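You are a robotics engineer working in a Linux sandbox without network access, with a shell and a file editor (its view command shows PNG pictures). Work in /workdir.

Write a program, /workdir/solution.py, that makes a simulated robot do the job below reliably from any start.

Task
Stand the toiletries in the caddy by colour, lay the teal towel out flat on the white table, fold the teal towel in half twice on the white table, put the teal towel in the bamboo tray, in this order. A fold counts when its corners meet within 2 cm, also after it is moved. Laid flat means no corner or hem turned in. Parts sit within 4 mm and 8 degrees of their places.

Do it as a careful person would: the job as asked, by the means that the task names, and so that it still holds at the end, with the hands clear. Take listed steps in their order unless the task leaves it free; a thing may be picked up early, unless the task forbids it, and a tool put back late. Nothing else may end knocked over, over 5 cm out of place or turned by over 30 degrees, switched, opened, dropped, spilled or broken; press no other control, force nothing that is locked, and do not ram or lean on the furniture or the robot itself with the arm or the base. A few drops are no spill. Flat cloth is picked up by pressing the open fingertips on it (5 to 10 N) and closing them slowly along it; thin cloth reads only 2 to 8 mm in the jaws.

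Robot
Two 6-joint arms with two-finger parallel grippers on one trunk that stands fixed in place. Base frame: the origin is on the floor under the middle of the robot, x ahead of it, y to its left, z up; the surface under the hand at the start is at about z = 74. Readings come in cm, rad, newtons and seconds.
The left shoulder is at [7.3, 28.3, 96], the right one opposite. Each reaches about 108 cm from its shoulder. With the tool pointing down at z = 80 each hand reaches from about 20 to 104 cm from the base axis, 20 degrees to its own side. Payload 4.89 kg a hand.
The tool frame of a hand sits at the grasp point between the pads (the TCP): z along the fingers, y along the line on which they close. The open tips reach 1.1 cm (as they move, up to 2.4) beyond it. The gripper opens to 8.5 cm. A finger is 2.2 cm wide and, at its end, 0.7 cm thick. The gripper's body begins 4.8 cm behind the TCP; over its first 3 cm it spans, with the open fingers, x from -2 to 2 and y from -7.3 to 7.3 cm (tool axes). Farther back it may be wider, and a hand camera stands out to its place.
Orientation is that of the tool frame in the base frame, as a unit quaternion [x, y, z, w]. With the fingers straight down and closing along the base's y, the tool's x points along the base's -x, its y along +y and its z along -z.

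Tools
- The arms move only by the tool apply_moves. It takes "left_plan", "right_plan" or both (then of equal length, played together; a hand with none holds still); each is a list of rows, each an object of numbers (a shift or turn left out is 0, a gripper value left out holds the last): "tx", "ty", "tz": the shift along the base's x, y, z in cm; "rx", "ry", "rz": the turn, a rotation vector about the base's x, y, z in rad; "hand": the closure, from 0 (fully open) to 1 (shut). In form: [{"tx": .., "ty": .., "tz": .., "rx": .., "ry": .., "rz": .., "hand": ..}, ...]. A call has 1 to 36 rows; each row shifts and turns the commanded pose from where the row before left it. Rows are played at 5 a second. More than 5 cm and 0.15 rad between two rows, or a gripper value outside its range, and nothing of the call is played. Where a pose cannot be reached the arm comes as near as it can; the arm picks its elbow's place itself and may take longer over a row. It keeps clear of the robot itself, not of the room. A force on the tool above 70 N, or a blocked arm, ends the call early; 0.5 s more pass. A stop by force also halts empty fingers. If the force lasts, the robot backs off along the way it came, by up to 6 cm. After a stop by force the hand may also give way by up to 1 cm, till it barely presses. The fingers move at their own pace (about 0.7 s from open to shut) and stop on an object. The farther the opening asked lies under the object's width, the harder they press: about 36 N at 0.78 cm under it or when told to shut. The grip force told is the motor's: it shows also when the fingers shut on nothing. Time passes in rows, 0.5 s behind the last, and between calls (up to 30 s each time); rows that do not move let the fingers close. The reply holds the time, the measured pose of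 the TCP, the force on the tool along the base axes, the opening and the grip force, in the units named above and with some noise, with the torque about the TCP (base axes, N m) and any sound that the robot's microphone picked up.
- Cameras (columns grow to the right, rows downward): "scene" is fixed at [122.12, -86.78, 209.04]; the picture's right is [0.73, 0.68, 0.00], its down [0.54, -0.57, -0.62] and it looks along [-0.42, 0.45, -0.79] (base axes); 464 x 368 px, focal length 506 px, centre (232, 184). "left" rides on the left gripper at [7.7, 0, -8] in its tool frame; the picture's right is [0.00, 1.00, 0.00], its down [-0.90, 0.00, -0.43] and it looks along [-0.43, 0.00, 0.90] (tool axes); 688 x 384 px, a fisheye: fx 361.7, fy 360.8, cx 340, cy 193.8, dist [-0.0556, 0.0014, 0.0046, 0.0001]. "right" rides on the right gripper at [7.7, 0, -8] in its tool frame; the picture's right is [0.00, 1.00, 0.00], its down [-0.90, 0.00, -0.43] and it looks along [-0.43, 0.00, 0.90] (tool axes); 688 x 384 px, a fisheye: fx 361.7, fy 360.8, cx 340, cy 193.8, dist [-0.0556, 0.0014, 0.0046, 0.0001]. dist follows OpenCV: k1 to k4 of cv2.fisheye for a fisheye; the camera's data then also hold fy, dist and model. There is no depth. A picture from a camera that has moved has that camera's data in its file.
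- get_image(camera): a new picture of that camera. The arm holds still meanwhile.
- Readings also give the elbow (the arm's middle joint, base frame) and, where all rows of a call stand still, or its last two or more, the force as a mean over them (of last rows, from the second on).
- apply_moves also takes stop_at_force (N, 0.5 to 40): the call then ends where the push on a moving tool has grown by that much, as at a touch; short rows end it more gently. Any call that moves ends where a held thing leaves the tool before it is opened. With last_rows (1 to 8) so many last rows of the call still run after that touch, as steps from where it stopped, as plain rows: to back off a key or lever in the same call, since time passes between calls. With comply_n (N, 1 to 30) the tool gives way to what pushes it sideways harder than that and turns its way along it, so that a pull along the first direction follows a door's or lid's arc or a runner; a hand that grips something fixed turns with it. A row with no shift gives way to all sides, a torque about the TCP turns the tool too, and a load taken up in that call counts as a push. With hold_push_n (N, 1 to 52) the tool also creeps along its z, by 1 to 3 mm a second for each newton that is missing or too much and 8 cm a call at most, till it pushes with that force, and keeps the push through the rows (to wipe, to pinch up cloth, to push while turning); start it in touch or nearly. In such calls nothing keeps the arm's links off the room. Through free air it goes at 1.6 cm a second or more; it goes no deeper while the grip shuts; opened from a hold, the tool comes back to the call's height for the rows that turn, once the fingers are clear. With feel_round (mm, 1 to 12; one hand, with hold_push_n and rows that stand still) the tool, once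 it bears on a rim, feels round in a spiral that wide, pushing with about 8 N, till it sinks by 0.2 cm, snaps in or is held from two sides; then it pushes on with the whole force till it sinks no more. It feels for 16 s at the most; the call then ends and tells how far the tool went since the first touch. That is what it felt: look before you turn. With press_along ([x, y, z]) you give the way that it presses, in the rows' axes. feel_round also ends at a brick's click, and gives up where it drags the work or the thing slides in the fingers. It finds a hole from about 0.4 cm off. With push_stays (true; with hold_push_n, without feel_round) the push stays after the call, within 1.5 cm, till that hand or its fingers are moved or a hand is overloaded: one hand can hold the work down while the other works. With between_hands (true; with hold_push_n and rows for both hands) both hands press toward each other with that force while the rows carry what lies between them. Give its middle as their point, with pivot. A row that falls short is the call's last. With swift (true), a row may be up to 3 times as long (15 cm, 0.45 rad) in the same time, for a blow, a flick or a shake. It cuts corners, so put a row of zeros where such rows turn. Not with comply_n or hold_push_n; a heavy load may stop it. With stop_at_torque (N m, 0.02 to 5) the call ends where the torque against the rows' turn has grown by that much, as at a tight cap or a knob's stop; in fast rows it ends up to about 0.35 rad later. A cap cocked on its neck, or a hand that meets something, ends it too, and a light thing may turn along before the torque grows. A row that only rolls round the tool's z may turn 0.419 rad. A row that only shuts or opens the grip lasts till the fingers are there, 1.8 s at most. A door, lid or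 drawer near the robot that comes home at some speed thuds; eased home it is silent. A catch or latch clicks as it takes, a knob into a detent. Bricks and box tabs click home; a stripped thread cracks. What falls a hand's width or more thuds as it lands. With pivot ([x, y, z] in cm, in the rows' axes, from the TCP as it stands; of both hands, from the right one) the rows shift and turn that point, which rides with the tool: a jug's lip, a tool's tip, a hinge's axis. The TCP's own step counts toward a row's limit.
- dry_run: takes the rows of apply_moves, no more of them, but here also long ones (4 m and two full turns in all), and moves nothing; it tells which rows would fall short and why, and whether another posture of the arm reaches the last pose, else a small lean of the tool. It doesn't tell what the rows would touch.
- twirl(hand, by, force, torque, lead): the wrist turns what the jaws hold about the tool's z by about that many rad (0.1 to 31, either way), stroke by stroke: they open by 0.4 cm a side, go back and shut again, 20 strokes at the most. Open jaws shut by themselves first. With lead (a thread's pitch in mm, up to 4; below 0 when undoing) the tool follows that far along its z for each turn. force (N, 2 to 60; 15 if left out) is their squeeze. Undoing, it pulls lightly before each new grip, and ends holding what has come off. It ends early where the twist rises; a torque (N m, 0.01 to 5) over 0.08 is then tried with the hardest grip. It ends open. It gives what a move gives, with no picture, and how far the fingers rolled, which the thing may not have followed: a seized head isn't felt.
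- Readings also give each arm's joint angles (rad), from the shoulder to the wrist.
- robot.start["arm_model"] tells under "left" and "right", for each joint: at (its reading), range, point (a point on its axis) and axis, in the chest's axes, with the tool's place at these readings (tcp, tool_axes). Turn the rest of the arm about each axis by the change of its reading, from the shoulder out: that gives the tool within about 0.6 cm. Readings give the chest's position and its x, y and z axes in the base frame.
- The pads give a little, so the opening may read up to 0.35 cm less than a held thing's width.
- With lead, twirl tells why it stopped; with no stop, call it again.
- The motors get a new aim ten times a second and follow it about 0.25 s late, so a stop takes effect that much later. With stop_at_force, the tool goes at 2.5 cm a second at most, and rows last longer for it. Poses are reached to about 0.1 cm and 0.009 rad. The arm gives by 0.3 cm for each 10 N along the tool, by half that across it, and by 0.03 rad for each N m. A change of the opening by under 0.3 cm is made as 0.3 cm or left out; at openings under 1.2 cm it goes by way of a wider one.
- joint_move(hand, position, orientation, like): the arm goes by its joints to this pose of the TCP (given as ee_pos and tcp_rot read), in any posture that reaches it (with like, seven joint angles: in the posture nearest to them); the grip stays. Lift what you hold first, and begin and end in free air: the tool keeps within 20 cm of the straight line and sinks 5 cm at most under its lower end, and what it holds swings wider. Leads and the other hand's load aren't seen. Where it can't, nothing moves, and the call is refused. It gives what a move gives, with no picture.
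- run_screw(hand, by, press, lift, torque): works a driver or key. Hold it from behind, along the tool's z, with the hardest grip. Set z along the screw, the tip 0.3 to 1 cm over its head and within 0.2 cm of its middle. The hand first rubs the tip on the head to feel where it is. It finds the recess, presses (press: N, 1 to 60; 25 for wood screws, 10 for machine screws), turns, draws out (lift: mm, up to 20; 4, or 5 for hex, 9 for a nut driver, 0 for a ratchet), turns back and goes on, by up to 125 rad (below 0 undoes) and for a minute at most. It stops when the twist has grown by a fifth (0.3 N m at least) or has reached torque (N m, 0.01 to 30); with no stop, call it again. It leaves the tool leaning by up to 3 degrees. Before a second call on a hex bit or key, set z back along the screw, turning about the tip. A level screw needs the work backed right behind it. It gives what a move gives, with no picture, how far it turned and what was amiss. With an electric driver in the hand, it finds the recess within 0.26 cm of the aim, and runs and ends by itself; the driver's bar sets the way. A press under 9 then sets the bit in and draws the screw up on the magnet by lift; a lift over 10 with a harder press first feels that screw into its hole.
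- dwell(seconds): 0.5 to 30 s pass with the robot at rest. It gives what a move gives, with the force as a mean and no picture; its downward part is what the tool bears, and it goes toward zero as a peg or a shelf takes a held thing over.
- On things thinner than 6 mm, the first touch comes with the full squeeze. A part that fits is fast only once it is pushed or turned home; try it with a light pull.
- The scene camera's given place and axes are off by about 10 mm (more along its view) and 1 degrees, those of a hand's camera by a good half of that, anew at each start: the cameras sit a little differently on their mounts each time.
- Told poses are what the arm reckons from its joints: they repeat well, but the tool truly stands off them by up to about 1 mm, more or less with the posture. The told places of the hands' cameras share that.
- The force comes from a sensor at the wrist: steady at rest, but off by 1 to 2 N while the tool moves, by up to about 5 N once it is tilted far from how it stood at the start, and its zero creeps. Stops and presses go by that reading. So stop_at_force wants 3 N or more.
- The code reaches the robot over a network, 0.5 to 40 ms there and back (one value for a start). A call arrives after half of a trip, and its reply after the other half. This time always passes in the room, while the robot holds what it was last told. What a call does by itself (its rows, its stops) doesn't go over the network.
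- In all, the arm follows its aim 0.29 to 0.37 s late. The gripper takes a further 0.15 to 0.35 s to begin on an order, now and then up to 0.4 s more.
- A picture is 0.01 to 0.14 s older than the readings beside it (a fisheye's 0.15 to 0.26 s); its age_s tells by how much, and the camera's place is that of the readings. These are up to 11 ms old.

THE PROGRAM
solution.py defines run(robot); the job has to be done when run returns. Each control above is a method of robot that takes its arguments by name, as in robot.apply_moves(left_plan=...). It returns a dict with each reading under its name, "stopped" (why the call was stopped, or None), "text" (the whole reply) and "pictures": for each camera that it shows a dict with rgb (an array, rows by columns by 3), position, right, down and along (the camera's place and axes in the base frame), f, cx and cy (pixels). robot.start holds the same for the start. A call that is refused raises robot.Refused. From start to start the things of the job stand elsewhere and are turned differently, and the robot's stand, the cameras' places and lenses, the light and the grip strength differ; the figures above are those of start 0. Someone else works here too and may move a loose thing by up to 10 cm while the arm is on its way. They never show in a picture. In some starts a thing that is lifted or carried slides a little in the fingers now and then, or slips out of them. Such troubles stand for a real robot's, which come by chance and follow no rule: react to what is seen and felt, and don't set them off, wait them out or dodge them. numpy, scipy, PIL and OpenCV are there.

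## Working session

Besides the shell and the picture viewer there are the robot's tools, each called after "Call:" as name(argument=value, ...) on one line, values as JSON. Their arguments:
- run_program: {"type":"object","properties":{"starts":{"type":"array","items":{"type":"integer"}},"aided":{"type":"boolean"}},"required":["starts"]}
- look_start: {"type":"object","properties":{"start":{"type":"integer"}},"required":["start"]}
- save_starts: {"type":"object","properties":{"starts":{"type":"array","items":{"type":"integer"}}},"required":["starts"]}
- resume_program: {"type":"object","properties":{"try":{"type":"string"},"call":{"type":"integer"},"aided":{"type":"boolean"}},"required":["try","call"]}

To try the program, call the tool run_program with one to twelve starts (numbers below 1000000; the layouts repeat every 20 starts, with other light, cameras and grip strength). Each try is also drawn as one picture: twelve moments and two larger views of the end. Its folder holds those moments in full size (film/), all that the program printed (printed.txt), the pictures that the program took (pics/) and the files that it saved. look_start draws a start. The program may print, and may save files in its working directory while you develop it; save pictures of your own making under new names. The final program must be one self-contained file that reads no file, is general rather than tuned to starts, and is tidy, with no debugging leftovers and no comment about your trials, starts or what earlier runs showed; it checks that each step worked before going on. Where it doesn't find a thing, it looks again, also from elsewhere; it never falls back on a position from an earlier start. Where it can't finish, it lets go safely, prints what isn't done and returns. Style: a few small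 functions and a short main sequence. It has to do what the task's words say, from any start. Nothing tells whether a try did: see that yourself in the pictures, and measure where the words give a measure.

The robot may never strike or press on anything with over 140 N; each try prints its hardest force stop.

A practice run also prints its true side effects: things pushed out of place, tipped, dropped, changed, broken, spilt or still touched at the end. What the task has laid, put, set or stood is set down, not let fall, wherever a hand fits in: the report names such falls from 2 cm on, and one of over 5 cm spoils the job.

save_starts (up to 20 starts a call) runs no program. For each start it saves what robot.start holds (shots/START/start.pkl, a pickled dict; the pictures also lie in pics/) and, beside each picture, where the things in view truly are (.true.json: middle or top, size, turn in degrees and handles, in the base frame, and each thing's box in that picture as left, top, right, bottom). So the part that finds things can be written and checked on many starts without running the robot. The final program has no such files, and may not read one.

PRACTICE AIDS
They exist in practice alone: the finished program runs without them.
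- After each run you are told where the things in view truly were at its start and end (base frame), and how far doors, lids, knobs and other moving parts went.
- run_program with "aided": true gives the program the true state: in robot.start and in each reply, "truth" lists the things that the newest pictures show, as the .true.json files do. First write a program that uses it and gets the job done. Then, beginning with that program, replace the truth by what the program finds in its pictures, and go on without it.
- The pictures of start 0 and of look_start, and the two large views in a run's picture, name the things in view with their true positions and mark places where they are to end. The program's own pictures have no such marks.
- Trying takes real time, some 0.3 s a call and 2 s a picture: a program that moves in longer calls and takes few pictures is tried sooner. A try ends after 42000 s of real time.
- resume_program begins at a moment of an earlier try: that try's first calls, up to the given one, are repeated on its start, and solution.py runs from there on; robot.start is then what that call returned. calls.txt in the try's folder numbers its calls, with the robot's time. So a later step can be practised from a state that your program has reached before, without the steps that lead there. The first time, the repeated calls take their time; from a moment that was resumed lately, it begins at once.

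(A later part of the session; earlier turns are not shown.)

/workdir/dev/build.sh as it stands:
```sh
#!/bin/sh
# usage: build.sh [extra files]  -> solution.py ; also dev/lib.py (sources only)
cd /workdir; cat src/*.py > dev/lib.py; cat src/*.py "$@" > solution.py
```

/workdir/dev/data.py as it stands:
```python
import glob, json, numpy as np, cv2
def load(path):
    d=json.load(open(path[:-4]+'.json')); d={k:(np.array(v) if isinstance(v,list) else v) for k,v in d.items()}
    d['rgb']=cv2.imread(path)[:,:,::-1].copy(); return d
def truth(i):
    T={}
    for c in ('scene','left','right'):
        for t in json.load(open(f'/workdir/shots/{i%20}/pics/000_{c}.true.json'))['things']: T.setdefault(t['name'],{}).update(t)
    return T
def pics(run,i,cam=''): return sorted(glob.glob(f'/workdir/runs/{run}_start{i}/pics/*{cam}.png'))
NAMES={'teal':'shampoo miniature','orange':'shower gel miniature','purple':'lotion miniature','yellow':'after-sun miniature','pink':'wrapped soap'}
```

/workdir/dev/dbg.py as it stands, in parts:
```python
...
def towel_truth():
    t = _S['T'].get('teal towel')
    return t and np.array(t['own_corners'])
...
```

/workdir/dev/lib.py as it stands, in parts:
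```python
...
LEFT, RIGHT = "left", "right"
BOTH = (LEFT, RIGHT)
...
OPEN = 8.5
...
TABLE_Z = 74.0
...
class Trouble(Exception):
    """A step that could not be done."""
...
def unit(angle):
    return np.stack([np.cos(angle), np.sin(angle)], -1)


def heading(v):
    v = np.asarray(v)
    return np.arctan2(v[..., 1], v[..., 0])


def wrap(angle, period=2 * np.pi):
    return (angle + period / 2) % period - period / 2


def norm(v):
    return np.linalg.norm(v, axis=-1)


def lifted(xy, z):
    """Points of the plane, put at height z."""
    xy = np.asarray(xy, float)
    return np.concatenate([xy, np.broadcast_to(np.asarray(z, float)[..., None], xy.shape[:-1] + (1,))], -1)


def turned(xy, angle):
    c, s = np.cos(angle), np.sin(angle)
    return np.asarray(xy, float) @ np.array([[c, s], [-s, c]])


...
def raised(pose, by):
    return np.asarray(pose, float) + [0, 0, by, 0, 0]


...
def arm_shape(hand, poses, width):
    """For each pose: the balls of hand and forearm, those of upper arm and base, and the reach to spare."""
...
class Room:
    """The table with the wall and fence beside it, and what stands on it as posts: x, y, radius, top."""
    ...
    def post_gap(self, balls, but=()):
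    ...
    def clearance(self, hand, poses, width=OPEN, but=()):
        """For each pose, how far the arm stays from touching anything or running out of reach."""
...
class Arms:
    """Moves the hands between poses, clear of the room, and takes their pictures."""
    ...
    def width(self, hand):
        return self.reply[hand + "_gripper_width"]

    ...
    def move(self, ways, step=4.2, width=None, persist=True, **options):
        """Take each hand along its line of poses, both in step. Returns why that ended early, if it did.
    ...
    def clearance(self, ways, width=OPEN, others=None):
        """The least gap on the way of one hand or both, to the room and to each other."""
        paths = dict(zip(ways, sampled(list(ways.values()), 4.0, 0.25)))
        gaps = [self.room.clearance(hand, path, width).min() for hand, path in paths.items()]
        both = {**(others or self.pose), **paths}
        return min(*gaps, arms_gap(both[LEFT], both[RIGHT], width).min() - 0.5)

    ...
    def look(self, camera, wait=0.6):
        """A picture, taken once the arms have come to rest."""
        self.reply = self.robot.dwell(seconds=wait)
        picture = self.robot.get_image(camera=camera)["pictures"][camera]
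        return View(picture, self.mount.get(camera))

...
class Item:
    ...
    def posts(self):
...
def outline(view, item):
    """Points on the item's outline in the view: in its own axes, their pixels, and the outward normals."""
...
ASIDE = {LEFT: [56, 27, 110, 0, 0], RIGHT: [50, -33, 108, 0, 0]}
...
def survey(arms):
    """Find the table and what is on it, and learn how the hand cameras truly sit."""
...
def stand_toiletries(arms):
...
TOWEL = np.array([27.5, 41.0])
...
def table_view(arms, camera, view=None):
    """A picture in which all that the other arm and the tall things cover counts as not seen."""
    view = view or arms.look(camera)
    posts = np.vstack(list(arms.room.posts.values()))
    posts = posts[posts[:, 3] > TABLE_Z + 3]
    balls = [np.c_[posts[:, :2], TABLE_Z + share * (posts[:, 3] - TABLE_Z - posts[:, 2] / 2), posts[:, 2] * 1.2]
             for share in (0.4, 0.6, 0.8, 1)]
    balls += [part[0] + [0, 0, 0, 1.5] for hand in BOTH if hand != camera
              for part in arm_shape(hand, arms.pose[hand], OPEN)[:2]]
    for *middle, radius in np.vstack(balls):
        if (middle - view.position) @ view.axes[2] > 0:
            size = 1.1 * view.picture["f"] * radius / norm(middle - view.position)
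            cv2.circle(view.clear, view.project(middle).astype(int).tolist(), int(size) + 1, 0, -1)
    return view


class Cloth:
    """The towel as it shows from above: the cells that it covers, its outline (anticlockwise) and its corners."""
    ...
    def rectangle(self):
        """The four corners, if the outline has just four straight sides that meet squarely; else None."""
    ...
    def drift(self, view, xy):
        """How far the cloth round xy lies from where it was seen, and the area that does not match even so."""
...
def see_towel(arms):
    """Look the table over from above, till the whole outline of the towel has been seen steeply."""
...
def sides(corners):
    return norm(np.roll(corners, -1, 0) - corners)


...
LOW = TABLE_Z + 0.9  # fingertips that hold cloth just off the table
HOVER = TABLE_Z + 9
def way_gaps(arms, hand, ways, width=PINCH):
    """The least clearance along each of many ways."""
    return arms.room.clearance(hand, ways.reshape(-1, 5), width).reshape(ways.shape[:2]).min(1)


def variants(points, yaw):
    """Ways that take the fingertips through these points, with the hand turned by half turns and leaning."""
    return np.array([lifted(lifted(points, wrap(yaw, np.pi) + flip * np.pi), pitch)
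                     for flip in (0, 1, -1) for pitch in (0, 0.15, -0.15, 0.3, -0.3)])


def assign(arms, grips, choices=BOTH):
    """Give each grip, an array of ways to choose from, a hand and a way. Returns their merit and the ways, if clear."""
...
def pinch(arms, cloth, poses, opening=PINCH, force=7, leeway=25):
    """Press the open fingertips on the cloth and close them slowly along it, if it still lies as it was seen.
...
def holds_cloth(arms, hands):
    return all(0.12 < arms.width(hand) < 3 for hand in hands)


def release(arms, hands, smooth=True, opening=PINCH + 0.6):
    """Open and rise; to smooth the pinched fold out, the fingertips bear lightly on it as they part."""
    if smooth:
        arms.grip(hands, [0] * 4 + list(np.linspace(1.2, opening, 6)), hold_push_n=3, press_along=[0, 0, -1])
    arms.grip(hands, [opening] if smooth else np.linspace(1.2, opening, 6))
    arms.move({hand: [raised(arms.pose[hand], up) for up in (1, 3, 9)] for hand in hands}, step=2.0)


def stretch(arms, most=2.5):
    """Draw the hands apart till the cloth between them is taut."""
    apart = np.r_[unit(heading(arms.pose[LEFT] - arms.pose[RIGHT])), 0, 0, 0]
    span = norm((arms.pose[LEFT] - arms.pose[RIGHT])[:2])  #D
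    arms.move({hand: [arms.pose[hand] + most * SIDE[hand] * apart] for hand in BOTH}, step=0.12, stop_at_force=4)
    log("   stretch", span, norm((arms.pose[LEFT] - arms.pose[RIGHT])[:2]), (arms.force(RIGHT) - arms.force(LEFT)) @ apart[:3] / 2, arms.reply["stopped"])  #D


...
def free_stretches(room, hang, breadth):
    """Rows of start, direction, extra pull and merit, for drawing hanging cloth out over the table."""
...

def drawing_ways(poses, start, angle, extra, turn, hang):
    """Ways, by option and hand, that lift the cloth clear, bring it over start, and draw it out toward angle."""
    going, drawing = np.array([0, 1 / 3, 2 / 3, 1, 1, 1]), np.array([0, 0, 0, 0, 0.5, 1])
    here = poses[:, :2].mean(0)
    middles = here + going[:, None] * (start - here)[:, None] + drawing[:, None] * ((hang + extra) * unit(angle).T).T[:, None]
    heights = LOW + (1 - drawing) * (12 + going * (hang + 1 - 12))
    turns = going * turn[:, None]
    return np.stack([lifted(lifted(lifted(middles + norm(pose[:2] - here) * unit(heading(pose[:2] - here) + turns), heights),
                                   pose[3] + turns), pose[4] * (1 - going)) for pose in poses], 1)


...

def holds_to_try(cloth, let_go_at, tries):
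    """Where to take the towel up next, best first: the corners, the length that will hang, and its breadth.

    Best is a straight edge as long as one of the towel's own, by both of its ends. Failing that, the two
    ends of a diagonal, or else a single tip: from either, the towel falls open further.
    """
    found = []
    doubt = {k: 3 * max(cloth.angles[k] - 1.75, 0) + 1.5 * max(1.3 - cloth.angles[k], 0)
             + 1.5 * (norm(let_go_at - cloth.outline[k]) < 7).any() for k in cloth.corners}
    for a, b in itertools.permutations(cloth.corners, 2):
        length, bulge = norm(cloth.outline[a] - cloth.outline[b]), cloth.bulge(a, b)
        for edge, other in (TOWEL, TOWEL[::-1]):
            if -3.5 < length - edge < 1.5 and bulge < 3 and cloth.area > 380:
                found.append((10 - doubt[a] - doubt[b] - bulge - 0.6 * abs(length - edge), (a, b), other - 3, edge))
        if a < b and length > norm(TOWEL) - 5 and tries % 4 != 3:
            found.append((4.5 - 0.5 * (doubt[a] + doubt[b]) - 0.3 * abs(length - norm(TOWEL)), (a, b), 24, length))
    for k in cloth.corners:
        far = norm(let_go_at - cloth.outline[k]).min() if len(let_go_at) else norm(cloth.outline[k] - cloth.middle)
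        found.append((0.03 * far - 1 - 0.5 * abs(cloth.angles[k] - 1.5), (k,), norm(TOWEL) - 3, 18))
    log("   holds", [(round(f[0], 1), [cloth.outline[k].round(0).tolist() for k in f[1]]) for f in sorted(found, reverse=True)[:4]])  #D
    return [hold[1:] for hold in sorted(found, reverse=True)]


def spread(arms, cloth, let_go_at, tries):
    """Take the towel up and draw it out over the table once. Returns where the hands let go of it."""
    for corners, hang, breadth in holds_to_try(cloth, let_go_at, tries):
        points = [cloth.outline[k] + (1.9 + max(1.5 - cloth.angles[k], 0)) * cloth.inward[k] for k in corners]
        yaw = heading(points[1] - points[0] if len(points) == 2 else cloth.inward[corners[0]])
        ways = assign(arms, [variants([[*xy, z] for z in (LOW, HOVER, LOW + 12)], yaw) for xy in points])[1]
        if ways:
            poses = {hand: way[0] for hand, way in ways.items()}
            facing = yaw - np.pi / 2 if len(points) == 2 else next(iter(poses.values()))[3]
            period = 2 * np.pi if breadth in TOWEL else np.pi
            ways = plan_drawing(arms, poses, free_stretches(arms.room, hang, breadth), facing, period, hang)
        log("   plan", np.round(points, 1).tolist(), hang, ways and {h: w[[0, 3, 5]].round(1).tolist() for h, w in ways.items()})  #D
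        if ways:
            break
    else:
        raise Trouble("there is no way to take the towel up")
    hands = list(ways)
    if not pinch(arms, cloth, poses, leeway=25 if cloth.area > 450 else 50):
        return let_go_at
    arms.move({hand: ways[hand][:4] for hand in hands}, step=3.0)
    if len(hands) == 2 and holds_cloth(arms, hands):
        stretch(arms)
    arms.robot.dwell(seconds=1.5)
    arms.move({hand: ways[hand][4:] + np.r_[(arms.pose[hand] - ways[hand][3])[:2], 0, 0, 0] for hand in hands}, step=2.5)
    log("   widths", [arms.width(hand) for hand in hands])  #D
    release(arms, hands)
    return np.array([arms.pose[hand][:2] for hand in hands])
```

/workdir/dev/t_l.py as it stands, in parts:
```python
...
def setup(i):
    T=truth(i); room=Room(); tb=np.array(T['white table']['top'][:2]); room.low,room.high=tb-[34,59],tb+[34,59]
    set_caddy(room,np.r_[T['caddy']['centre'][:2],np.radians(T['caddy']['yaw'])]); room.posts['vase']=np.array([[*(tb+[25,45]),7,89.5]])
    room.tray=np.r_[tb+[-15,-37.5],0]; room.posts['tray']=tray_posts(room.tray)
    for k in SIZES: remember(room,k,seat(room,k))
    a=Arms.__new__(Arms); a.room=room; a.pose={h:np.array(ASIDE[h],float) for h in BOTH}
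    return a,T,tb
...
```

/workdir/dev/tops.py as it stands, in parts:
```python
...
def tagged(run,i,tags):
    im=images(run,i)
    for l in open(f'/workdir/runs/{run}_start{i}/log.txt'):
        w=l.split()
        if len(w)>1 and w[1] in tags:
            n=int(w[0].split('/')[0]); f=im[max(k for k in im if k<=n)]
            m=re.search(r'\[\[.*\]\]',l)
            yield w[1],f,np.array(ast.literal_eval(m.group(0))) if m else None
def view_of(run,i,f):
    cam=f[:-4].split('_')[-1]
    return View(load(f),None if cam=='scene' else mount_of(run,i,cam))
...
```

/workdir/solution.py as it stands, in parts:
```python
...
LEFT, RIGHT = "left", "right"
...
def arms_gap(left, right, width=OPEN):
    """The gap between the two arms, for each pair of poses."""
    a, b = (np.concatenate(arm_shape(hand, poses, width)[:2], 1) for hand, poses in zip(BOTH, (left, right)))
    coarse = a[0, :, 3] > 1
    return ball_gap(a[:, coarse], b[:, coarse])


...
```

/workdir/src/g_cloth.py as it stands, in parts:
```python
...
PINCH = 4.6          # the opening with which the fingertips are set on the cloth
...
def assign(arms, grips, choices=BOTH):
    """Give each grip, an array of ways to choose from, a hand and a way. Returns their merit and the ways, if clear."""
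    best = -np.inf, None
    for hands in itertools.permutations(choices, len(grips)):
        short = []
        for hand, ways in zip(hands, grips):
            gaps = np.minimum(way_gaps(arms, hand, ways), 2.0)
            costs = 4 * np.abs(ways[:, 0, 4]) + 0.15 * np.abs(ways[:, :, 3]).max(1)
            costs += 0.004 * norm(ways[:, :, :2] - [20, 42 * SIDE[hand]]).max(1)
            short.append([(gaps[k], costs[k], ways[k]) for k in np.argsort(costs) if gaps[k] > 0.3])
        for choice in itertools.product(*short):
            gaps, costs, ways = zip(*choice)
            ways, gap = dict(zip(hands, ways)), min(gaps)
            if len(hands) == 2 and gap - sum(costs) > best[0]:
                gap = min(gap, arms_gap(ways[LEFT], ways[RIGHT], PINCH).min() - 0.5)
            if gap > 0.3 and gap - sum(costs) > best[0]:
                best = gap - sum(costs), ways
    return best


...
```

View /workdir/dev/m.png

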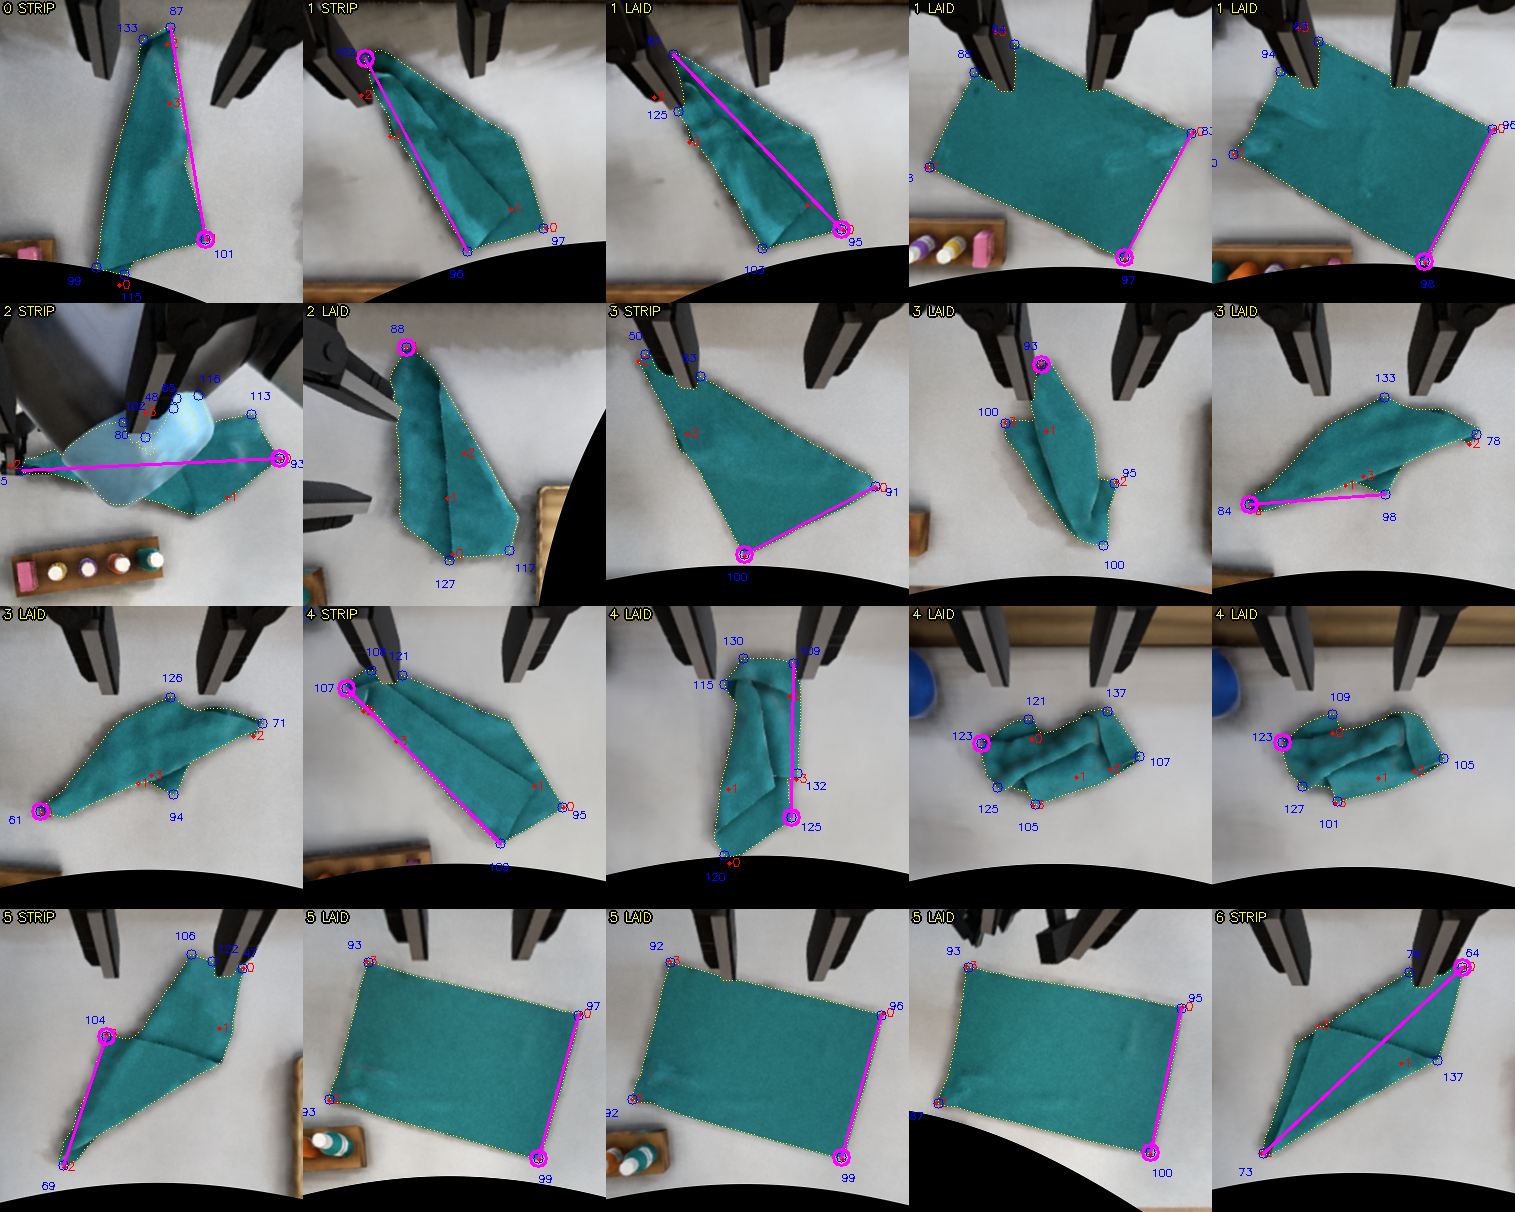

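```bash
cd /workdir; python3 - <<'E'
p='/workdir/src/g_cloth.py'; s=open(p).read()
a=s.index('def drawing_ways'); b=s.index('def holds_to_try')
s=s[:a]+'''def drawing_ways(poses, options, hang, heights):
    """Ways, by option and hand, that lift the cloth, bring it over the start, turning as one, and draw it out.

    The fingertips' heights are those after the lift, over the start, and at the end.
    """
    going, drawing = np.array([0, 1 / 3, 2 / 3, 1, 1, 1]), np.array([0, 0, 0, 0, 0.5, 1])
    here, starts, turns = poses[:, :2].mean(0), options[:, None, :2], going * options[:, 5:]
    pulls = (hang + options[:, 3:4]) * unit(options[:, 2])
    middles = here + going[:, None] * (starts - here) + drawing[:, None] * pulls[:, None]
    z = np.interp(going + drawing, [0, 1, 2], heights)
    ways = [lifted(lifted(lifted(middles + norm(pose[:2] - here) * unit(heading(pose[:2] - here) + turns), z),
                          pose[3] + turns), pose[4] * (1 - going)) for pose in poses]
    return np.stack(ways, 1)


def plan_drawing(arms, poses, options, facing, period, hang, heights):
    """The ways for the best of these stretches that the hands can follow from their poses, or None.

    Without turning, the hands would have to draw toward facing, give or take period.
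    """
    room, hands, leaning = arms.room, list(poses), np.array([0, 1 / 3, 2 / 3, 1, 0.5, 0])
    turns = wrap(options[:, 2] - facing, period)
    options = np.c_[options, turns][np.argsort(0.5 * np.abs(turns) - options[:, 4])][:4000]
    for first in range(0, len(options), 100):
        ways = drawing_ways(np.array(list(poses.values())), options[first:first + 100], hang, heights)
        under = np.linspace(ways[:, 0, 1:3, :2], ways[:, -1, 1:3, :2], 5, axis=1).reshape(len(ways), 10, 2)
        clear = room.post_gap(lifted(lifted(under, TABLE_Z + 7), 3)) > 1
        for k, hand in enumerate(hands):
            leans = np.array([ways[:, k] + lean * np.outer(leaning, [0, 0, 0, 0, 1]) for lean in (0, 0.6, -0.6)])
            gaps = np.minimum(way_gaps(arms, hand, leans.reshape(-1, 6, 5), 1).reshape(3, -1), [[2], [1.9], [1.9]])
            ways[:, k] = leans[gaps.argmax(0), np.arange(len(ways))]
            clear &= gaps.max(0) > 1
        for way in ways[clear][:8]:
            if arms.clearance(dict(zip(hands, way)), 1, ASIDE) > 0.3:
                return dict(zip(hands, way))
    return None


'''+s[b:]
s=s.replace('''            ways = plan_drawing(arms, poses, free_stretches(arms.room, hang, breadth), facing, period, hang)''',
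'''            ways = plan_drawing(arms, poses, free_stretches(arms.room, hang, breadth), facing, period, hang,
                                (LOW + 12, LOW + hang + 1.5, LOW))''')
a=s.index('def spread(')
s=s[:a]+'''def plan_spread(arms, cloth, holds):
    """The pinching poses and the ways on from there for the first of these holds that the hands can manage."""
    for corners, hang, breadth in holds:
        points = [cloth.outline[k] + (1.9 + max(1.5 - cloth.angles[k], 0)) * cloth.inward[k] for k in corners]
        yaw = heading(points[1] - points[0] if len(points) == 2 else cloth.inward[corners[0]])
        ways = assign(arms, [variants([[*xy, z] for z in (LOW, HOVER, LOW + 12)], yaw) for xy in points])[1]
        if ways:
            poses = {hand: way[0] for hand, way in ways.items()}
            facing = yaw - np.pi / 2 * (len(points) - 1)
            ways = plan_drawing(arms, poses, free_stretches(arms.room, hang, breadth), facing,
                                2 * np.pi if breadth in TOWEL else np.pi, hang, (LOW + 12, LOW + hang + 1.5, LOW))
        log("   plan", np.round(points, 1).tolist(), hang, ways and {h: w[[0, 3, 5]].round(1).tolist() for h, w in ways.items()})  #D
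        if ways:
            return poses, ways
    raise Trouble("there is no way to take the towel up")


def spread(arms, cloth, let_go_at, tries):
    """Take the towel up and draw it out over the table once. Returns where the hands let go of it."""
    poses, ways = plan_spread(arms, cloth, holds_to_try(cloth, let_go_at, tries))
    hands = list(ways)
    if not pinch(arms, cloth, poses, leeway=25 if cloth.area > 450 else 50):
        return let_go_at
    arms.move({hand: ways[hand][:4] for hand in hands}, step=3.0)
    if len(hands) == 2 and holds_cloth(arms, hands):
        stretch(arms)
    arms.robot.dwell(seconds=1.5)
    arms.move({hand: ways[hand][4:] + np.r_[(arms.pose[hand] - ways[hand][3])[:2], 0, 0, 0] for hand in hands}, step=2.5)
    log("   widths", [arms.width(hand) for hand in hands])  #D
    release(arms, hands)
    return np.array([arms.pose[hand][:2] for hand in hands])
'''
open(p,'w').write(s)
p='/workdir/src/f_towel.py'; s=open(p).read()
s=s.replace('''    balls += [part[0] + [0, 0, 0, 1.5] for hand in BOTH if hand != camera
              for part in arm_shape(hand, arms.pose[hand], OPEN)[:2]]
''','''    balls += [part[0] + [0, 0, 0, 1.5] for hand in BOTH
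              for part in arm_shape(hand, arms.pose[hand], OPEN)[hand == camera:2]]
''')
open(p,'w').write(s)
E
cat > dev/main_x3.py <<'E'


def which():
    c = _S['T']['caddy']['centre']
    return int(np.argmin([norm(np.subtract(c[:2], p)) for p in _CADDIES]))
def tlog(tag, cloth=None):
    t = _S['T']['teal towel']; r = cloth and cloth.rectangle()
    log(tag, towel_truth().tolist(), t['lies_open'], t['top_z'], cloth and round(cloth.area), None if r is None else sides(r))
def plan_fold(arms, corners, length, two, inset, reach, peak):
    plans = []
    for k in range(4):
        a, b, c, d = np.roll(corners, -k, 0)
        if abs(norm(c - b) - length) > 4: continue
        u, e = unit(heading(c + d - a - b)), unit(heading(b - a))
        ends = [(a + 1.5 * e, d + 1.5 * e), (b - 1.5 * e, c - 1.5 * e)] if two else [((a + b) / 2, (c + d) / 2)]
        grips = []
        for p, q in ends:
            p, q = p + inset * u, q - reach * u
            s = np.array([0, 0.03, 0.25, 0.45, 0.55, 0.75, 0.9, 1])
            z = LOW + 0.4 * s + np.minimum(2 * peak * np.minimum(s, 1 - s) * norm(q - p) + 1.5 * (s > 0) * (s < 0.4), 99)
            grips.append(variants(lifted(p + s[:, None] * (q - p), z), heading(e)))
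        plans.append((*assign(arms, grips), u))
    log('   fold plans', [round(p[0], 1) for p in plans])
    return max(plans, key=lambda p: p[0])[1:]
def fold(arms, cloth, corners, length, two, inset, opening, force):
    ways, u = plan_fold(arms, corners, length, two, inset, inset + opening / 2 - 0.5, 0.45)
    if ways is None and two: log('   one hand instead'); ways, u = plan_fold(arms, corners, length, False, inset, inset + opening / 2 - 0.5, 0.45)
    if ways is None: return None
    hands = list(ways); C0 = towel_truth()
    if not pinch(arms, cloth, {h: ways[h][0] for h in hands}, opening, force): return False
    arms.move({h: ways[h][2:5] for h in hands}, step=2.5); arms.look(hands[0], 0.5); tlog('   mid')
    arms.move({h: ways[h][5:] for h in hands}, step=1.5); arms.look(hands[0], 0.5); tlog('   down'); log('   at', [arms.pose[h] for h in hands], [arms.width(h) for h in hands])
    release(arms, hands, False, opening + 0.6); arms.look(hands[0], 0.5)
    C = towel_truth(); R = lambda v: turned(v[..., :2], -heading(u)).round(1).tolist()
    order = np.argsort(C0[:, :2] @ u); base = C0[order[-1]]
    log('   moved', R(C - C0), 'now', R(C - base), 'z', C[:, 2])
    return u
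def to_tray(arms, cloth, corners, opens, inset, opening, force, smooth):
    room = arms.room; k = int(sides(corners).argmax()); along = unit(heading(corners[(k + 1) % 4] - corners[k])); length = sides(corners)[[k, k - 2]].mean()
    u = max(opens, key=lambda u: abs(u @ along)); along *= np.sign(u @ along)
    p = corners.mean(0) + (length / 2 - inset) * along; hang = length - inset - opening / 2 + 0.5
    options = np.array([[*(room.tray[:2] - (length / 2 + 1) * unit(a) + dy * unit(a + np.pi / 2)), a, 1, -abs(dy)] for a in room.tray[2] + np.array([0, np.pi]) for dy in (0, 1.5, -1.5)])
    for way in variants([[*p, LOW]], heading(along) + np.pi / 2)[::5]:
        if way_gaps(arms, RIGHT, way[None])[0] > 0.3:
            ways = plan_drawing(arms, {RIGHT: way[0]}, options, heading(along), 2 * np.pi, hang, (LOW + hang + 4, LOW + hang + 4, LOW + 1.0))
            if ways: break
    else: log('no tray plan'); return None
    log('   tray plan', ways[RIGHT].round(1).tolist())
    if not pinch(arms, cloth, {RIGHT: way[0]}, opening, force): return False
    w = ways[RIGHT]
    arms.move({RIGHT: w[:1]}, step=2.0); arms.look(RIGHT, 0.5); tlog('   lifted')
    arms.move({RIGHT: w[1:4]}, step=2.5); arms.robot.dwell(seconds=1.5)
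    arms.move({RIGHT: [raised(w[3], -3), *w[4:]]}, step=1.5); arms.look(RIGHT, 0.5); tlog('   down')
    release(arms, [RIGHT], smooth, opening + 0.4)
    return True
def box(cloth):
    r = cloth.rectangle()
    if r is None:
        log('   not a rectangle', [(cloth.outline[k].round(1).tolist(), round(cloth.angles[k], 2)) for k in cloth.corners])
        r = cv2.boxPoints(cv2.minAreaRect(cloth.outline.astype(np.float32))).astype(float)
    return r
def run(robot):
    arms = Arms(robot, Room()); room = arms.room
    survey(arms); n = which()
    try: stand_toiletries(arms)
    except Trouble as e: log('TROUBLE', e)
    let_go_at = np.zeros((0, 2))
    for tries in range(8):
        cloth = see_towel(arms); tlog('SEEN', cloth); r = cloth.rectangle()
        if r is not None and (np.sort(sides(r)) > np.repeat(TOWEL, 2) - 1.0).all(): break
        let_go_at = spread(arms, cloth, let_go_at, tries)
    else: return
    Y = n % 2; inset, opening = [(1.0, 3.4), (1.5, 4.6), (2.3, 3.4)][n // 2 % 3]; opens = []
    log('STYLE', 'XY'[Y], inset, opening)
    for f, (length, two) in enumerate([(TOWEL[0], True), (TOWEL[1], False)] if Y else [(TOWEL[1], True), (TOWEL[0], True)]):
        for _ in range(3):
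            u = fold(arms, cloth, box(cloth), length, two, inset, opening, 7)
            cloth = see_towel(arms); tlog(f'FOLD{f + 1}', cloth)
            if u is not False: break
        if u is None or u is False: return
        opens.append(u)
    for _ in range(3):
        done = to_tray(arms, cloth, box(cloth), opens, *[(1.5, 4.6, 7), (2.0, 6.0, 9)][n // 6 % 2], n // 2 % 2)
        cloth = see_towel(arms); tlog('TRAY', cloth)
        if done is not False: break
E
cd dev; python3 - <<'E'
from data import *
open('caddies.py','w').write('\n_CADDIES = '+str([truth(i)['caddy']['centre'][:2] for i in range(20)])+'\n')
print([ (truth(i)['bamboo tray']['yaw']) for i in range(20)])
print([ truth(i)['white table']['top'][:2] for i in range(20)])
E
cat > t_s.py <<'E'
import sys; sys.path.insert(0,'/workdir/dev')
import lib; lib.log=lambda *a: None
from t_l import *
exec(open('main_x3.py').read().split('def run(')[0]); log=lambda *a: None
# fold feasibility by orientation
a,T,tb=setup(0); a.room.posts={'vase':a.room.posts['vase']}
for c in ([56,-3],[48,5],[66,-10]):
  for ang in range(0,180,15):
    R=lambda L,W,off=(0,0): c+turned(np.array([[-L,-W],[L,-W],[L,W],[-L,W]])/2+off,np.radians(ang))
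    t0=time.time(); out=[]
    for cs,L,two in ((R(41,27.5),41,1),(R(20.5,27.5,(10,0)),27.5,1),(R(20.5,27.5,(-10,0)),27.5,1),(R(41,27.5),27.5,1),(R(41,13.7,(0,7)),41,0)):
        w,u=plan_fold(a,cs,L,two,1.5,3.3,0.45); out.append('-' if w is None else '/'.join(f'{x[0,4]:.2f}' for x in w.values()))
    print(c,ang,out,round(time.time()-t0,1))
E
sh build.sh; python3 t_s.py
```

```text
[-90.0, -90.0, -90.0, -90.0, -90.0, -90.0, -90.0, -90.0, -90.0, -90.0, -90.0, -90.0, -90.0, -90.0, -90.0, -90.0, -90.0, -90.0, -90.0, -90.0]
[[70.0, -10.0], [55.0, -10.0], [65.0, -5.0], [55.0, -5.0], [65.0, -10.0], [60.0, 0.0], [60.0, 0.0], [55.0, -5.0], [60.0, 0.0], [60.0, -10.0], [55.0, 0.0], [65.0, -5.0], [65.0, 0.0], [60.0, -10.0], [65.0, -5.0], [60.0, 0.0], [65.0, 5.0], [60.0, 0.0], [65.0, -5.0], [60.0, -10.0]]
[56, -3] 0 ['0.00/0.00', '0.00/-0.30', '-0.15/0.00', '0.00/0.00', '0.00'] 0.2
[56, -3] 15 ['0.00/0.00', '0.00/-0.15', '0.00/0.00', '0.00/0.00', '0.00'] 0.2
[56, -3] 30 ['0.00/0.00', '0.00/0.00', '0.00/0.00', '0.00/0.00', '0.00'] 0.2
[56, -3] 45 ['0.00/0.00', '0.00/0.00', '0.00/0.00', '0.00/0.00', '0.00'] 0.2
[56, -3] 60 ['0.00/0.00', '0.00/0.00', '0.00/0.00', '0.00/0.00', '0.00'] 0.3
[56, -3] 75 ['0.00/0.00', '0.00/0.00', '0.00/0.00', '0.00/0.00', '0.00'] 0.3
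[56, -3] 90 ['0.00/0.00', '0.00/0.00', '0.00/0.00', '0.00/0.00', '0.00'] 0.3
[56, -3] 105 ['0.00/0.00', '0.00/0.00', '0.00/0.00', '0.00/0.00', '0.00'] 0.3
[56, -3] 120 ['0.00/0.00', '0.00/0.00', '0.00/0.00', '0.00/0.00', '0.00'] 0.3
[56, -3] 135 ['0.00/0.00', '0.00/0.00', '0.00/0.00', '0.00/0.00', '0.00'] 0.2
[56, -3] 150 ['0.00/0.00', '0.00/0.00', '0.00/-0.15', '0.00/0.00', '0.00'] 0.2
[56, -3] 165 ['0.00/0.00', '0.00/-0.15', '-0.15/0.00', '0.00/0.00', '0.00'] 0.2
[48, 5] 0 ['0.00/0.00', '0.00/-0.15', '0.00/-0.15', '0.00/0.00', '0.00'] 0.2
[48, 5] 15 ['0.00/0.00', '0.00/-0.15', '-0.15/0.00', '0.00/0.00', '0.00'] 0.2
[48, 5] 30 ['0.00/0.00', '0.00/-0.15', '0.00/0.00', '0.00/0.00', '0.00'] 0.2
[48, 5] 45 ['0.00/0.00', '0.00/0.00', '0.00/0.00', '0.00/0.00', '0.00'] 0.2
[48, 5] 60 ['0.00/0.00', '0.00/0.00', '0.00/0.00', '0.00/0.00', '0.00'] 0.3
[48, 5] 75 ['0.00/0.00', '0.00/0.00', '0.00/0.00', '0.00/0.00', '0.00'] 0.3
[48, 5] 90 ['0.00/0.00', '0.00/0.00', '0.00/0.00', '0.00/0.00', '0.00'] 0.3
[48, 5] 105 ['0.00/0.00', '0.00/0.00', '0.00/0.00', '0.00/0.00', '0.00'] 0.3
[48, 5] 120 ['0.00/0.00', '0.00/0.00', '0.00/0.00', '0.00/0.00', '0.00'] 0.3
[48, 5] 135 ['0.00/0.00', '0.00/0.00', '0.00/0.00', '0.00/0.00', '0.00'] 0.2
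[48, 5] 150 ['0.00/0.00', '0.00/0.00', '0.00/0.00', '0.00/0.00', '0.00'] 0.2
[48, 5] 165 ['0.00/0.00', '0.00/0.00', '0.00/-0.15', '0.00/0.00', '0.00'] 0.2
[66, -10] 0 ['0.00/0.00', '-0.30/0.00', '-0.15/0.00', '-0.15/0.00', '0.00'] 0.1
[66, -10] 15 ['0.00/0.00', '0.00/-0.30', '0.00/0.00', '-0.15/0.00', '0.00'] 0.1
[66, -10] 30 ['0.00/0.00', '-', '0.00/0.00', '-', '0.00'] 0.2
[66, -10] 45 ['0.00/0.00', '-', '0.00/0.00', '-', '0.00'] 0.1
[66, -10] 60 ['0.00/0.00', '0.00/0.00', '-0.15/0.00', '0.00/0.00', '0.00'] 0.1
[66, -10] 75 ['0.00/0.00', '0.00/0.00', '0.00/0.00', '0.00/0.00', '0.00'] 0.1
[66, -10] 90 ['0.00/0.00', '0.00/0.00', '0.00/0.00', '0.00/0.00', '0.00'] 0.1
[66, -10] 105 ['0.00/-0.30', '0.00/0.00', '0.00/0.00', '0.00/0.00', '0.00'] 0.2
[66, -10] 120 ['-', '0.00/0.00', '0.00/0.00', '0.00/0.00', '0.00'] 0.2
[66, -10] 135 ['-', '0.00/0.00', '0.00/0.00', '0.00/0.00', '0.00'] 0.1
[66, -10] 150 ['-', '0.00/0.00', '-0.15/0.00', '0.00/0.00', '0.00'] 0.1
[66, -10] 165 ['0.30/0.00', '-0.15/0.00', '-0.30/0.00', '0.00/0.00', '0.00'] 0.1
```

```bash
cd /workdir/dev; cat > t_c2.py <<'E'
from t_c import *
np.set_printoptions(precision=1,suppress=True,linewidth=200)
for i in (0,1,2,3,4,5,6,7,8,10):
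    a,T,tb=setup(i)
    for t,f,C in list(tagged('008',i,['TOWEL','STRIP','LAID']))[:3]:
        v=view_of('008',i,f); t0=time.time(); cl=Cloth(a.room,[table_view(a,'left',v)])
        H=holds_to_try(cl,np.zeros((0,2)) if t=='TOWEL' else C[2:3,:2],0); n=[]
        lib.log=lambda *x: n.append(1) if x[0].strip()=='plan' else 0
        try: poses,ways=plan_spread(a,cl,H)
        except Trouble: print(i,t,'NONE'); continue
        print(i,t,round(cl.area),'try',len(n),[round(norm(C[:,:2]-p[:2]).min(),1) for p in poses.values()],{h[0]:w[[0,3,5]][:,[0,1,3,4]].round(1).tolist() for h,w in ways.items()},round(time.time()-t0,1), cl.drift(v,list(poses.values())[0][:2]+0.03)[0])
E
python3 t_c2.py
```

```text
0 TOWEL 317 try 1 [np.float64(2.0)] {'r': [[46.6, -32.7, 0.6, 0.0], [49.0, -26.0, 1.0, 0.0], [72.7, 15.0, 1.0, 0.0]]} 0.5 [-0. -0.]
0 STRIP 527 try 1 [np.float64(2.2), np.float64(1.4)] {'l': [[58.5, -12.3, 0.2, 0.0], [43.0, 6.5, 0.0, 0.0], [43.0, -28.0, 0.0, 0.0]], 'r': [[95.0, -6.5, 0.2, -0.3], [80.0, 6.5, 0.0, -0.6], [80.0, -28.0, 0.0, -0.0]]} 0.5 [-0. -0.]
1 TOWEL 323 try 1 [np.float64(2.1)] {'r': [[26.7, -23.3, 0.7, 0.0], [34.0, -23.5, 0.8, 0.0], [73.9, 16.4, 0.8, 0.0]]} 0.5 [-0. -0.]
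1 STRIP 570 try 1 [np.float64(6.7), np.float64(9.7)] {'l': [[78.5, 15.8, 0.5, 0.0], [81.4, 7.2, 1.3, 0.0], [48.1, 16.1, 1.3, 0.0]], 'r': [[45.3, -1.9, 0.5, 0.0], [71.6, -29.2, 1.3, 0.0], [38.3, -20.3, 1.3, 0.0]]} 0.5 [-0. -0.]
1 LAID 552 try 1 [np.float64(2.4), np.float64(8.1)] {'r': [[49.1, -12.9, 0.8, 0.0], [71.2, -28.1, 1.3, 0.0], [38.4, -19.3, 1.3, 0.0]], 'l': [[78.7, 14.9, 0.8, 0.0], [81.8, 11.1, 1.3, -0.6], [48.9, 19.9, 1.3, 0.0]]} 0.6 [-0. -0.]
2 TOWEL 305 try 1 [np.float64(2.1)] {'r': [[39.6, -19.0, 1.1, 0.0], [64.0, -26.0, 1.6, 0.0], [64.0, 25.4, 1.6, 0.0]]} 0.4 [-0. -0.]
2 STRIP 537 try 1 [np.float64(2.0), np.float64(4.1)] {'r': [[64.3, -13.7, -1.5, 0.0], [43.0, -12.5, -2.1, 0.0], [68.2, -27.0, -2.1, 0.0]], 'l': [[62.6, 30.1, -1.5, 0.0], [65.0, 25.5, -2.1, 0.0], [90.1, 11.0, -2.1, 0.0]]} 0.5 [-0. -0.]
2 LAID 542 try 1 [np.float64(2.0)] {'r': [[88.1, -8.0, 0.2, -0.2], [36.5, -6.0, 0.0, 0.0], [87.9, -6.0, 0.0, 0.0]]} 0.4 [-0. -0.]
3 TOWEL 330 try 1 [np.float64(2.2)] {'r': [[25.9, -20.6, 0.5, 0.0], [31.5, -16.0, 0.5, 0.0], [76.0, 9.7, 0.5, 0.0]]} 0.5 [-0. -0.]
3 STRIP 654 try 1 [np.float64(2.3), np.float64(2.2)] {'l': [[42.9, 8.2, -1.1, 0.0], [79.0, 8.7, -1.6, -0.6], [31.0, 8.7, -1.6, 0.0]], 'r': [[53.9, -13.5, -1.1, 0.0], [79.0, -15.7, -1.6, 0.6], [31.0, -15.7, -1.6, 0.0]]} 0.5 [-0. -0.]
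3 LAID 348 try 1 [np.float64(2.5)] {'r': [[59.6, -1.3, 0.4, 0.0], [29.0, -11.0, 0.3, 0.0], [78.6, 2.3, 0.3, 0.0]]} 0.5 [-0. -0.]
4 TOWEL 310 try 1 [np.float64(2.3)] {'r': [[37.1, -28.1, 0.5, 0.0], [49.0, -28.5, 1.3, 0.0], [63.6, 25.9, 1.3, 0.0]]} 0.4 [-0. -0.]
4 STRIP 561 try 1 [np.float64(4.3), np.float64(10.6)] {'l': [[74.6, 24.3, 0.8, 0.0], [83.9, 7.3, 1.3, 0.6], [55.4, 14.9, 1.3, 0.0]], 'r': [[47.9, -2.6, 0.8, 0.0], [74.1, -29.3, 1.3, 0.0], [45.6, -21.7, 1.3, 0.0]]} 0.5 [-0. -0.]
4 LAID 436 try 1 [np.float64(6.8), np.float64(4.9)] {'l': [[59.1, -1.2, -0.0, 0.0], [51.2, 17.4, -0.3, 0.0], [41.1, -20.2, -0.3, 0.0]], 'r': [[85.7, -2.0, -0.0, -0.2], [76.8, 10.6, -0.3, -0.6], [66.7, -27.1, -0.3, -0.0]]} 0.8 [-0. -0.]
5 TOWEL 310 try 1 [np.float64(2.3)] {'r': [[33.9, -8.1, 0.6, 0.0], [79.0, -26.0, -0.8, -0.6], [39.1, 13.9, -0.8, 0.0]]} 0.4 [-0. -0.]
5 STRIP 507 try 1 [np.float64(2.2), np.float64(2.4)] {'r': [[61.7, 6.8, -0.4, 0.0], [31.5, -14.4, -1.6, 0.0], [79.5, -14.4, -1.6, 0.0]], 'l': [[41.4, 14.7, -0.4, 0.0], [31.5, 7.4, -1.6, 0.0], [79.5, 7.4, -1.6, 0.0]]} 0.5 [-0. -0.]
5 LAID 1099 try 1 [np.float64(2.2), np.float64(2.3)] {'l': [[35.7, -0.1, -0.3, 0.0], [79.0, 8.8, -1.6, -0.6], [36.0, 8.8, -1.6, 0.0]], 'r': [[59.4, -6.7, -0.3, 0.0], [79.0, -15.8, -1.6, 0.6], [36.0, -15.8, -1.6, 0.0]]} 0.6 [-0. -0.]
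6 TOWEL 296 try 1 [np.float64(2.2)] {'r': [[39.6, -20.0, 0.6, 0.0], [79.0, -26.0, -0.8, -0.6], [39.1, 13.9, -0.8, 0.0]]} 0.4 [-0. -0.]
6 STRIP 565 try 1 [np.float64(2.6), np.float64(2.4)] {'r': [[72.7, -12.3, -0.8, 0.0], [79.5, 19.0, 0.0, -0.6], [79.5, -15.0, 0.0, 0.0]], 'l': [[41.5, 21.6, -0.8, 0.0], [33.5, 19.0, 0.0, 0.0], [33.5, -15.0, 0.0, 0.0]]} 0.5 [-0. -0.]
6 LAID 1002 try 1 [np.float64(4.3), np.float64(2.2)] {'l': [[46.7, -10.9, 0.0, 0.0], [38.7, 19.0, 0.0, 0.0], [38.7, -15.5, 0.0, 0.0]], 'r': [[82.3, -10.5, 0.0, 0.0], [74.3, 19.0, 0.0, -0.6], [74.3, -15.5, 0.0, 0.0]]} 0.5 [-0. -0.]
7 TOWEL 301 try 1 [np.float64(2.0)] {'r': [[33.5, -16.5, 0.3, 0.0], [29.0, -11.0, 0.3, 0.0], [78.6, 2.3, 0.3, 0.0]]} 0.5 [-0. -0.]
7 STRIP 465 try 1 [np.float64(2.6), np.float64(9.7)] {'l': [[47.3, 21.8, -1.5, 0.0], [79.0, -1.4, -1.6, -0.6], [31.0, -1.4, -1.6, 0.0]], 'r': [[49.2, -2.3, -1.5, 0.0], [79.0, -25.6, -1.6, 0.0], [31.0, -25.6, -1.6, 0.0]]} 0.5 [-0. -0.]
8 TOWEL 330 try 1 [np.float64(2.3)] {'r': [[31.7, -14.4, 0.4, 0.0], [79.0, -26.0, -0.8, -0.6], [39.1, 13.9, -0.8, 0.0]]} 0.4 [-0. -0.]
8 STRIP 520 try 1 [np.float64(2.1), np.float64(2.5)] {'r': [[63.2, 11.5, -0.2, 0.0], [31.5, -14.6, -1.6, 0.0], [79.5, -14.6, -1.6, 0.0]], 'l': [[41.6, 16.8, -0.2, 0.0], [31.5, 7.6, -1.6, 0.0], [79.5, 7.6, -1.6, 0.0]]} 0.5 [-0. -0.]
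8 LAID 629 try 1 [np.float64(2.3), np.float64(2.6)] {'r': [[57.4, 3.5, -0.6, 0.0], [31.5, -14.4, -1.6, 0.0], [79.5, -14.4, -1.6, 0.0]], 'l': [[39.3, 15.7, -0.6, 0.0], [31.5, 7.4, -1.6, 0.0], [79.5, 7.4, -1.6, 0.0]]} 0.5 [-0. -0.]
10 TOWEL 315 try 2 [np.float64(11.4)] {'r': [[47.9, -5.0, 0.9, 0.0], [74.0, -33.5, 2.1, 0.0], [45.8, 15.3, 2.1, 0.0]]} 0.5 [-0. -0.]
10 STRIP 366 try 1 [np.float64(1.7)] {'l': [[44.9, 16.2, -0.9, 0.0], [29.0, 4.0, -0.3, 0.0], [78.6, -9.3, -0.3, 0.0]]} 0.5 [-0. -0.]
10 LAID 376 try 1 [np.float64(1.8)] {'l': [[47.0, 17.5, -1.0, 0.0], [54.0, 34.0, -1.3, 0.0], [68.6, -20.4, -1.3, 0.0]]} 0.5 [-0. -0.]
```

```bash
cd /workdir; python3 - <<'E'
p='/workdir/src/g_cloth.py'; s=open(p).read()
s=s.replace('''            if len(hands) == 2 and gap - sum(costs) > best[0]:
                gap = min(gap, arms_gap(ways[LEFT], ways[RIGHT], PINCH).min() - 0.5)
''','''            if gap - sum(costs) > best[0]:
                gap = min(gap, arms_gap(*(ways.get(hand, ASIDE[hand]) for hand in BOTH), PINCH).min() - 0.5)
''')
open(p,'w').write(s)
E
sh dev/build.sh dev/caddies.py dev/main_x3.py dev/dbg.py; cd dev; python3 t_s.py | head -3; python3 -m pyflakes ../solution.py 2>&1 | head
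```

```text
[56, -3] 0 ['0.00/0.00', '0.00/-0.30', '-0.15/0.00', '0.00/0.00', '0.00'] 0.2
[56, -3] 15 ['0.00/0.00', '0.00/-0.15', '0.00/0.00', '0.00/0.00', '0.00'] 0.2
[56, -3] 30 ['0.00/0.00', '0.00/0.00', '0.00/0.00', '0.00/0.00', '0.00'] 0.2
python3.13: No module named pyflakes
```

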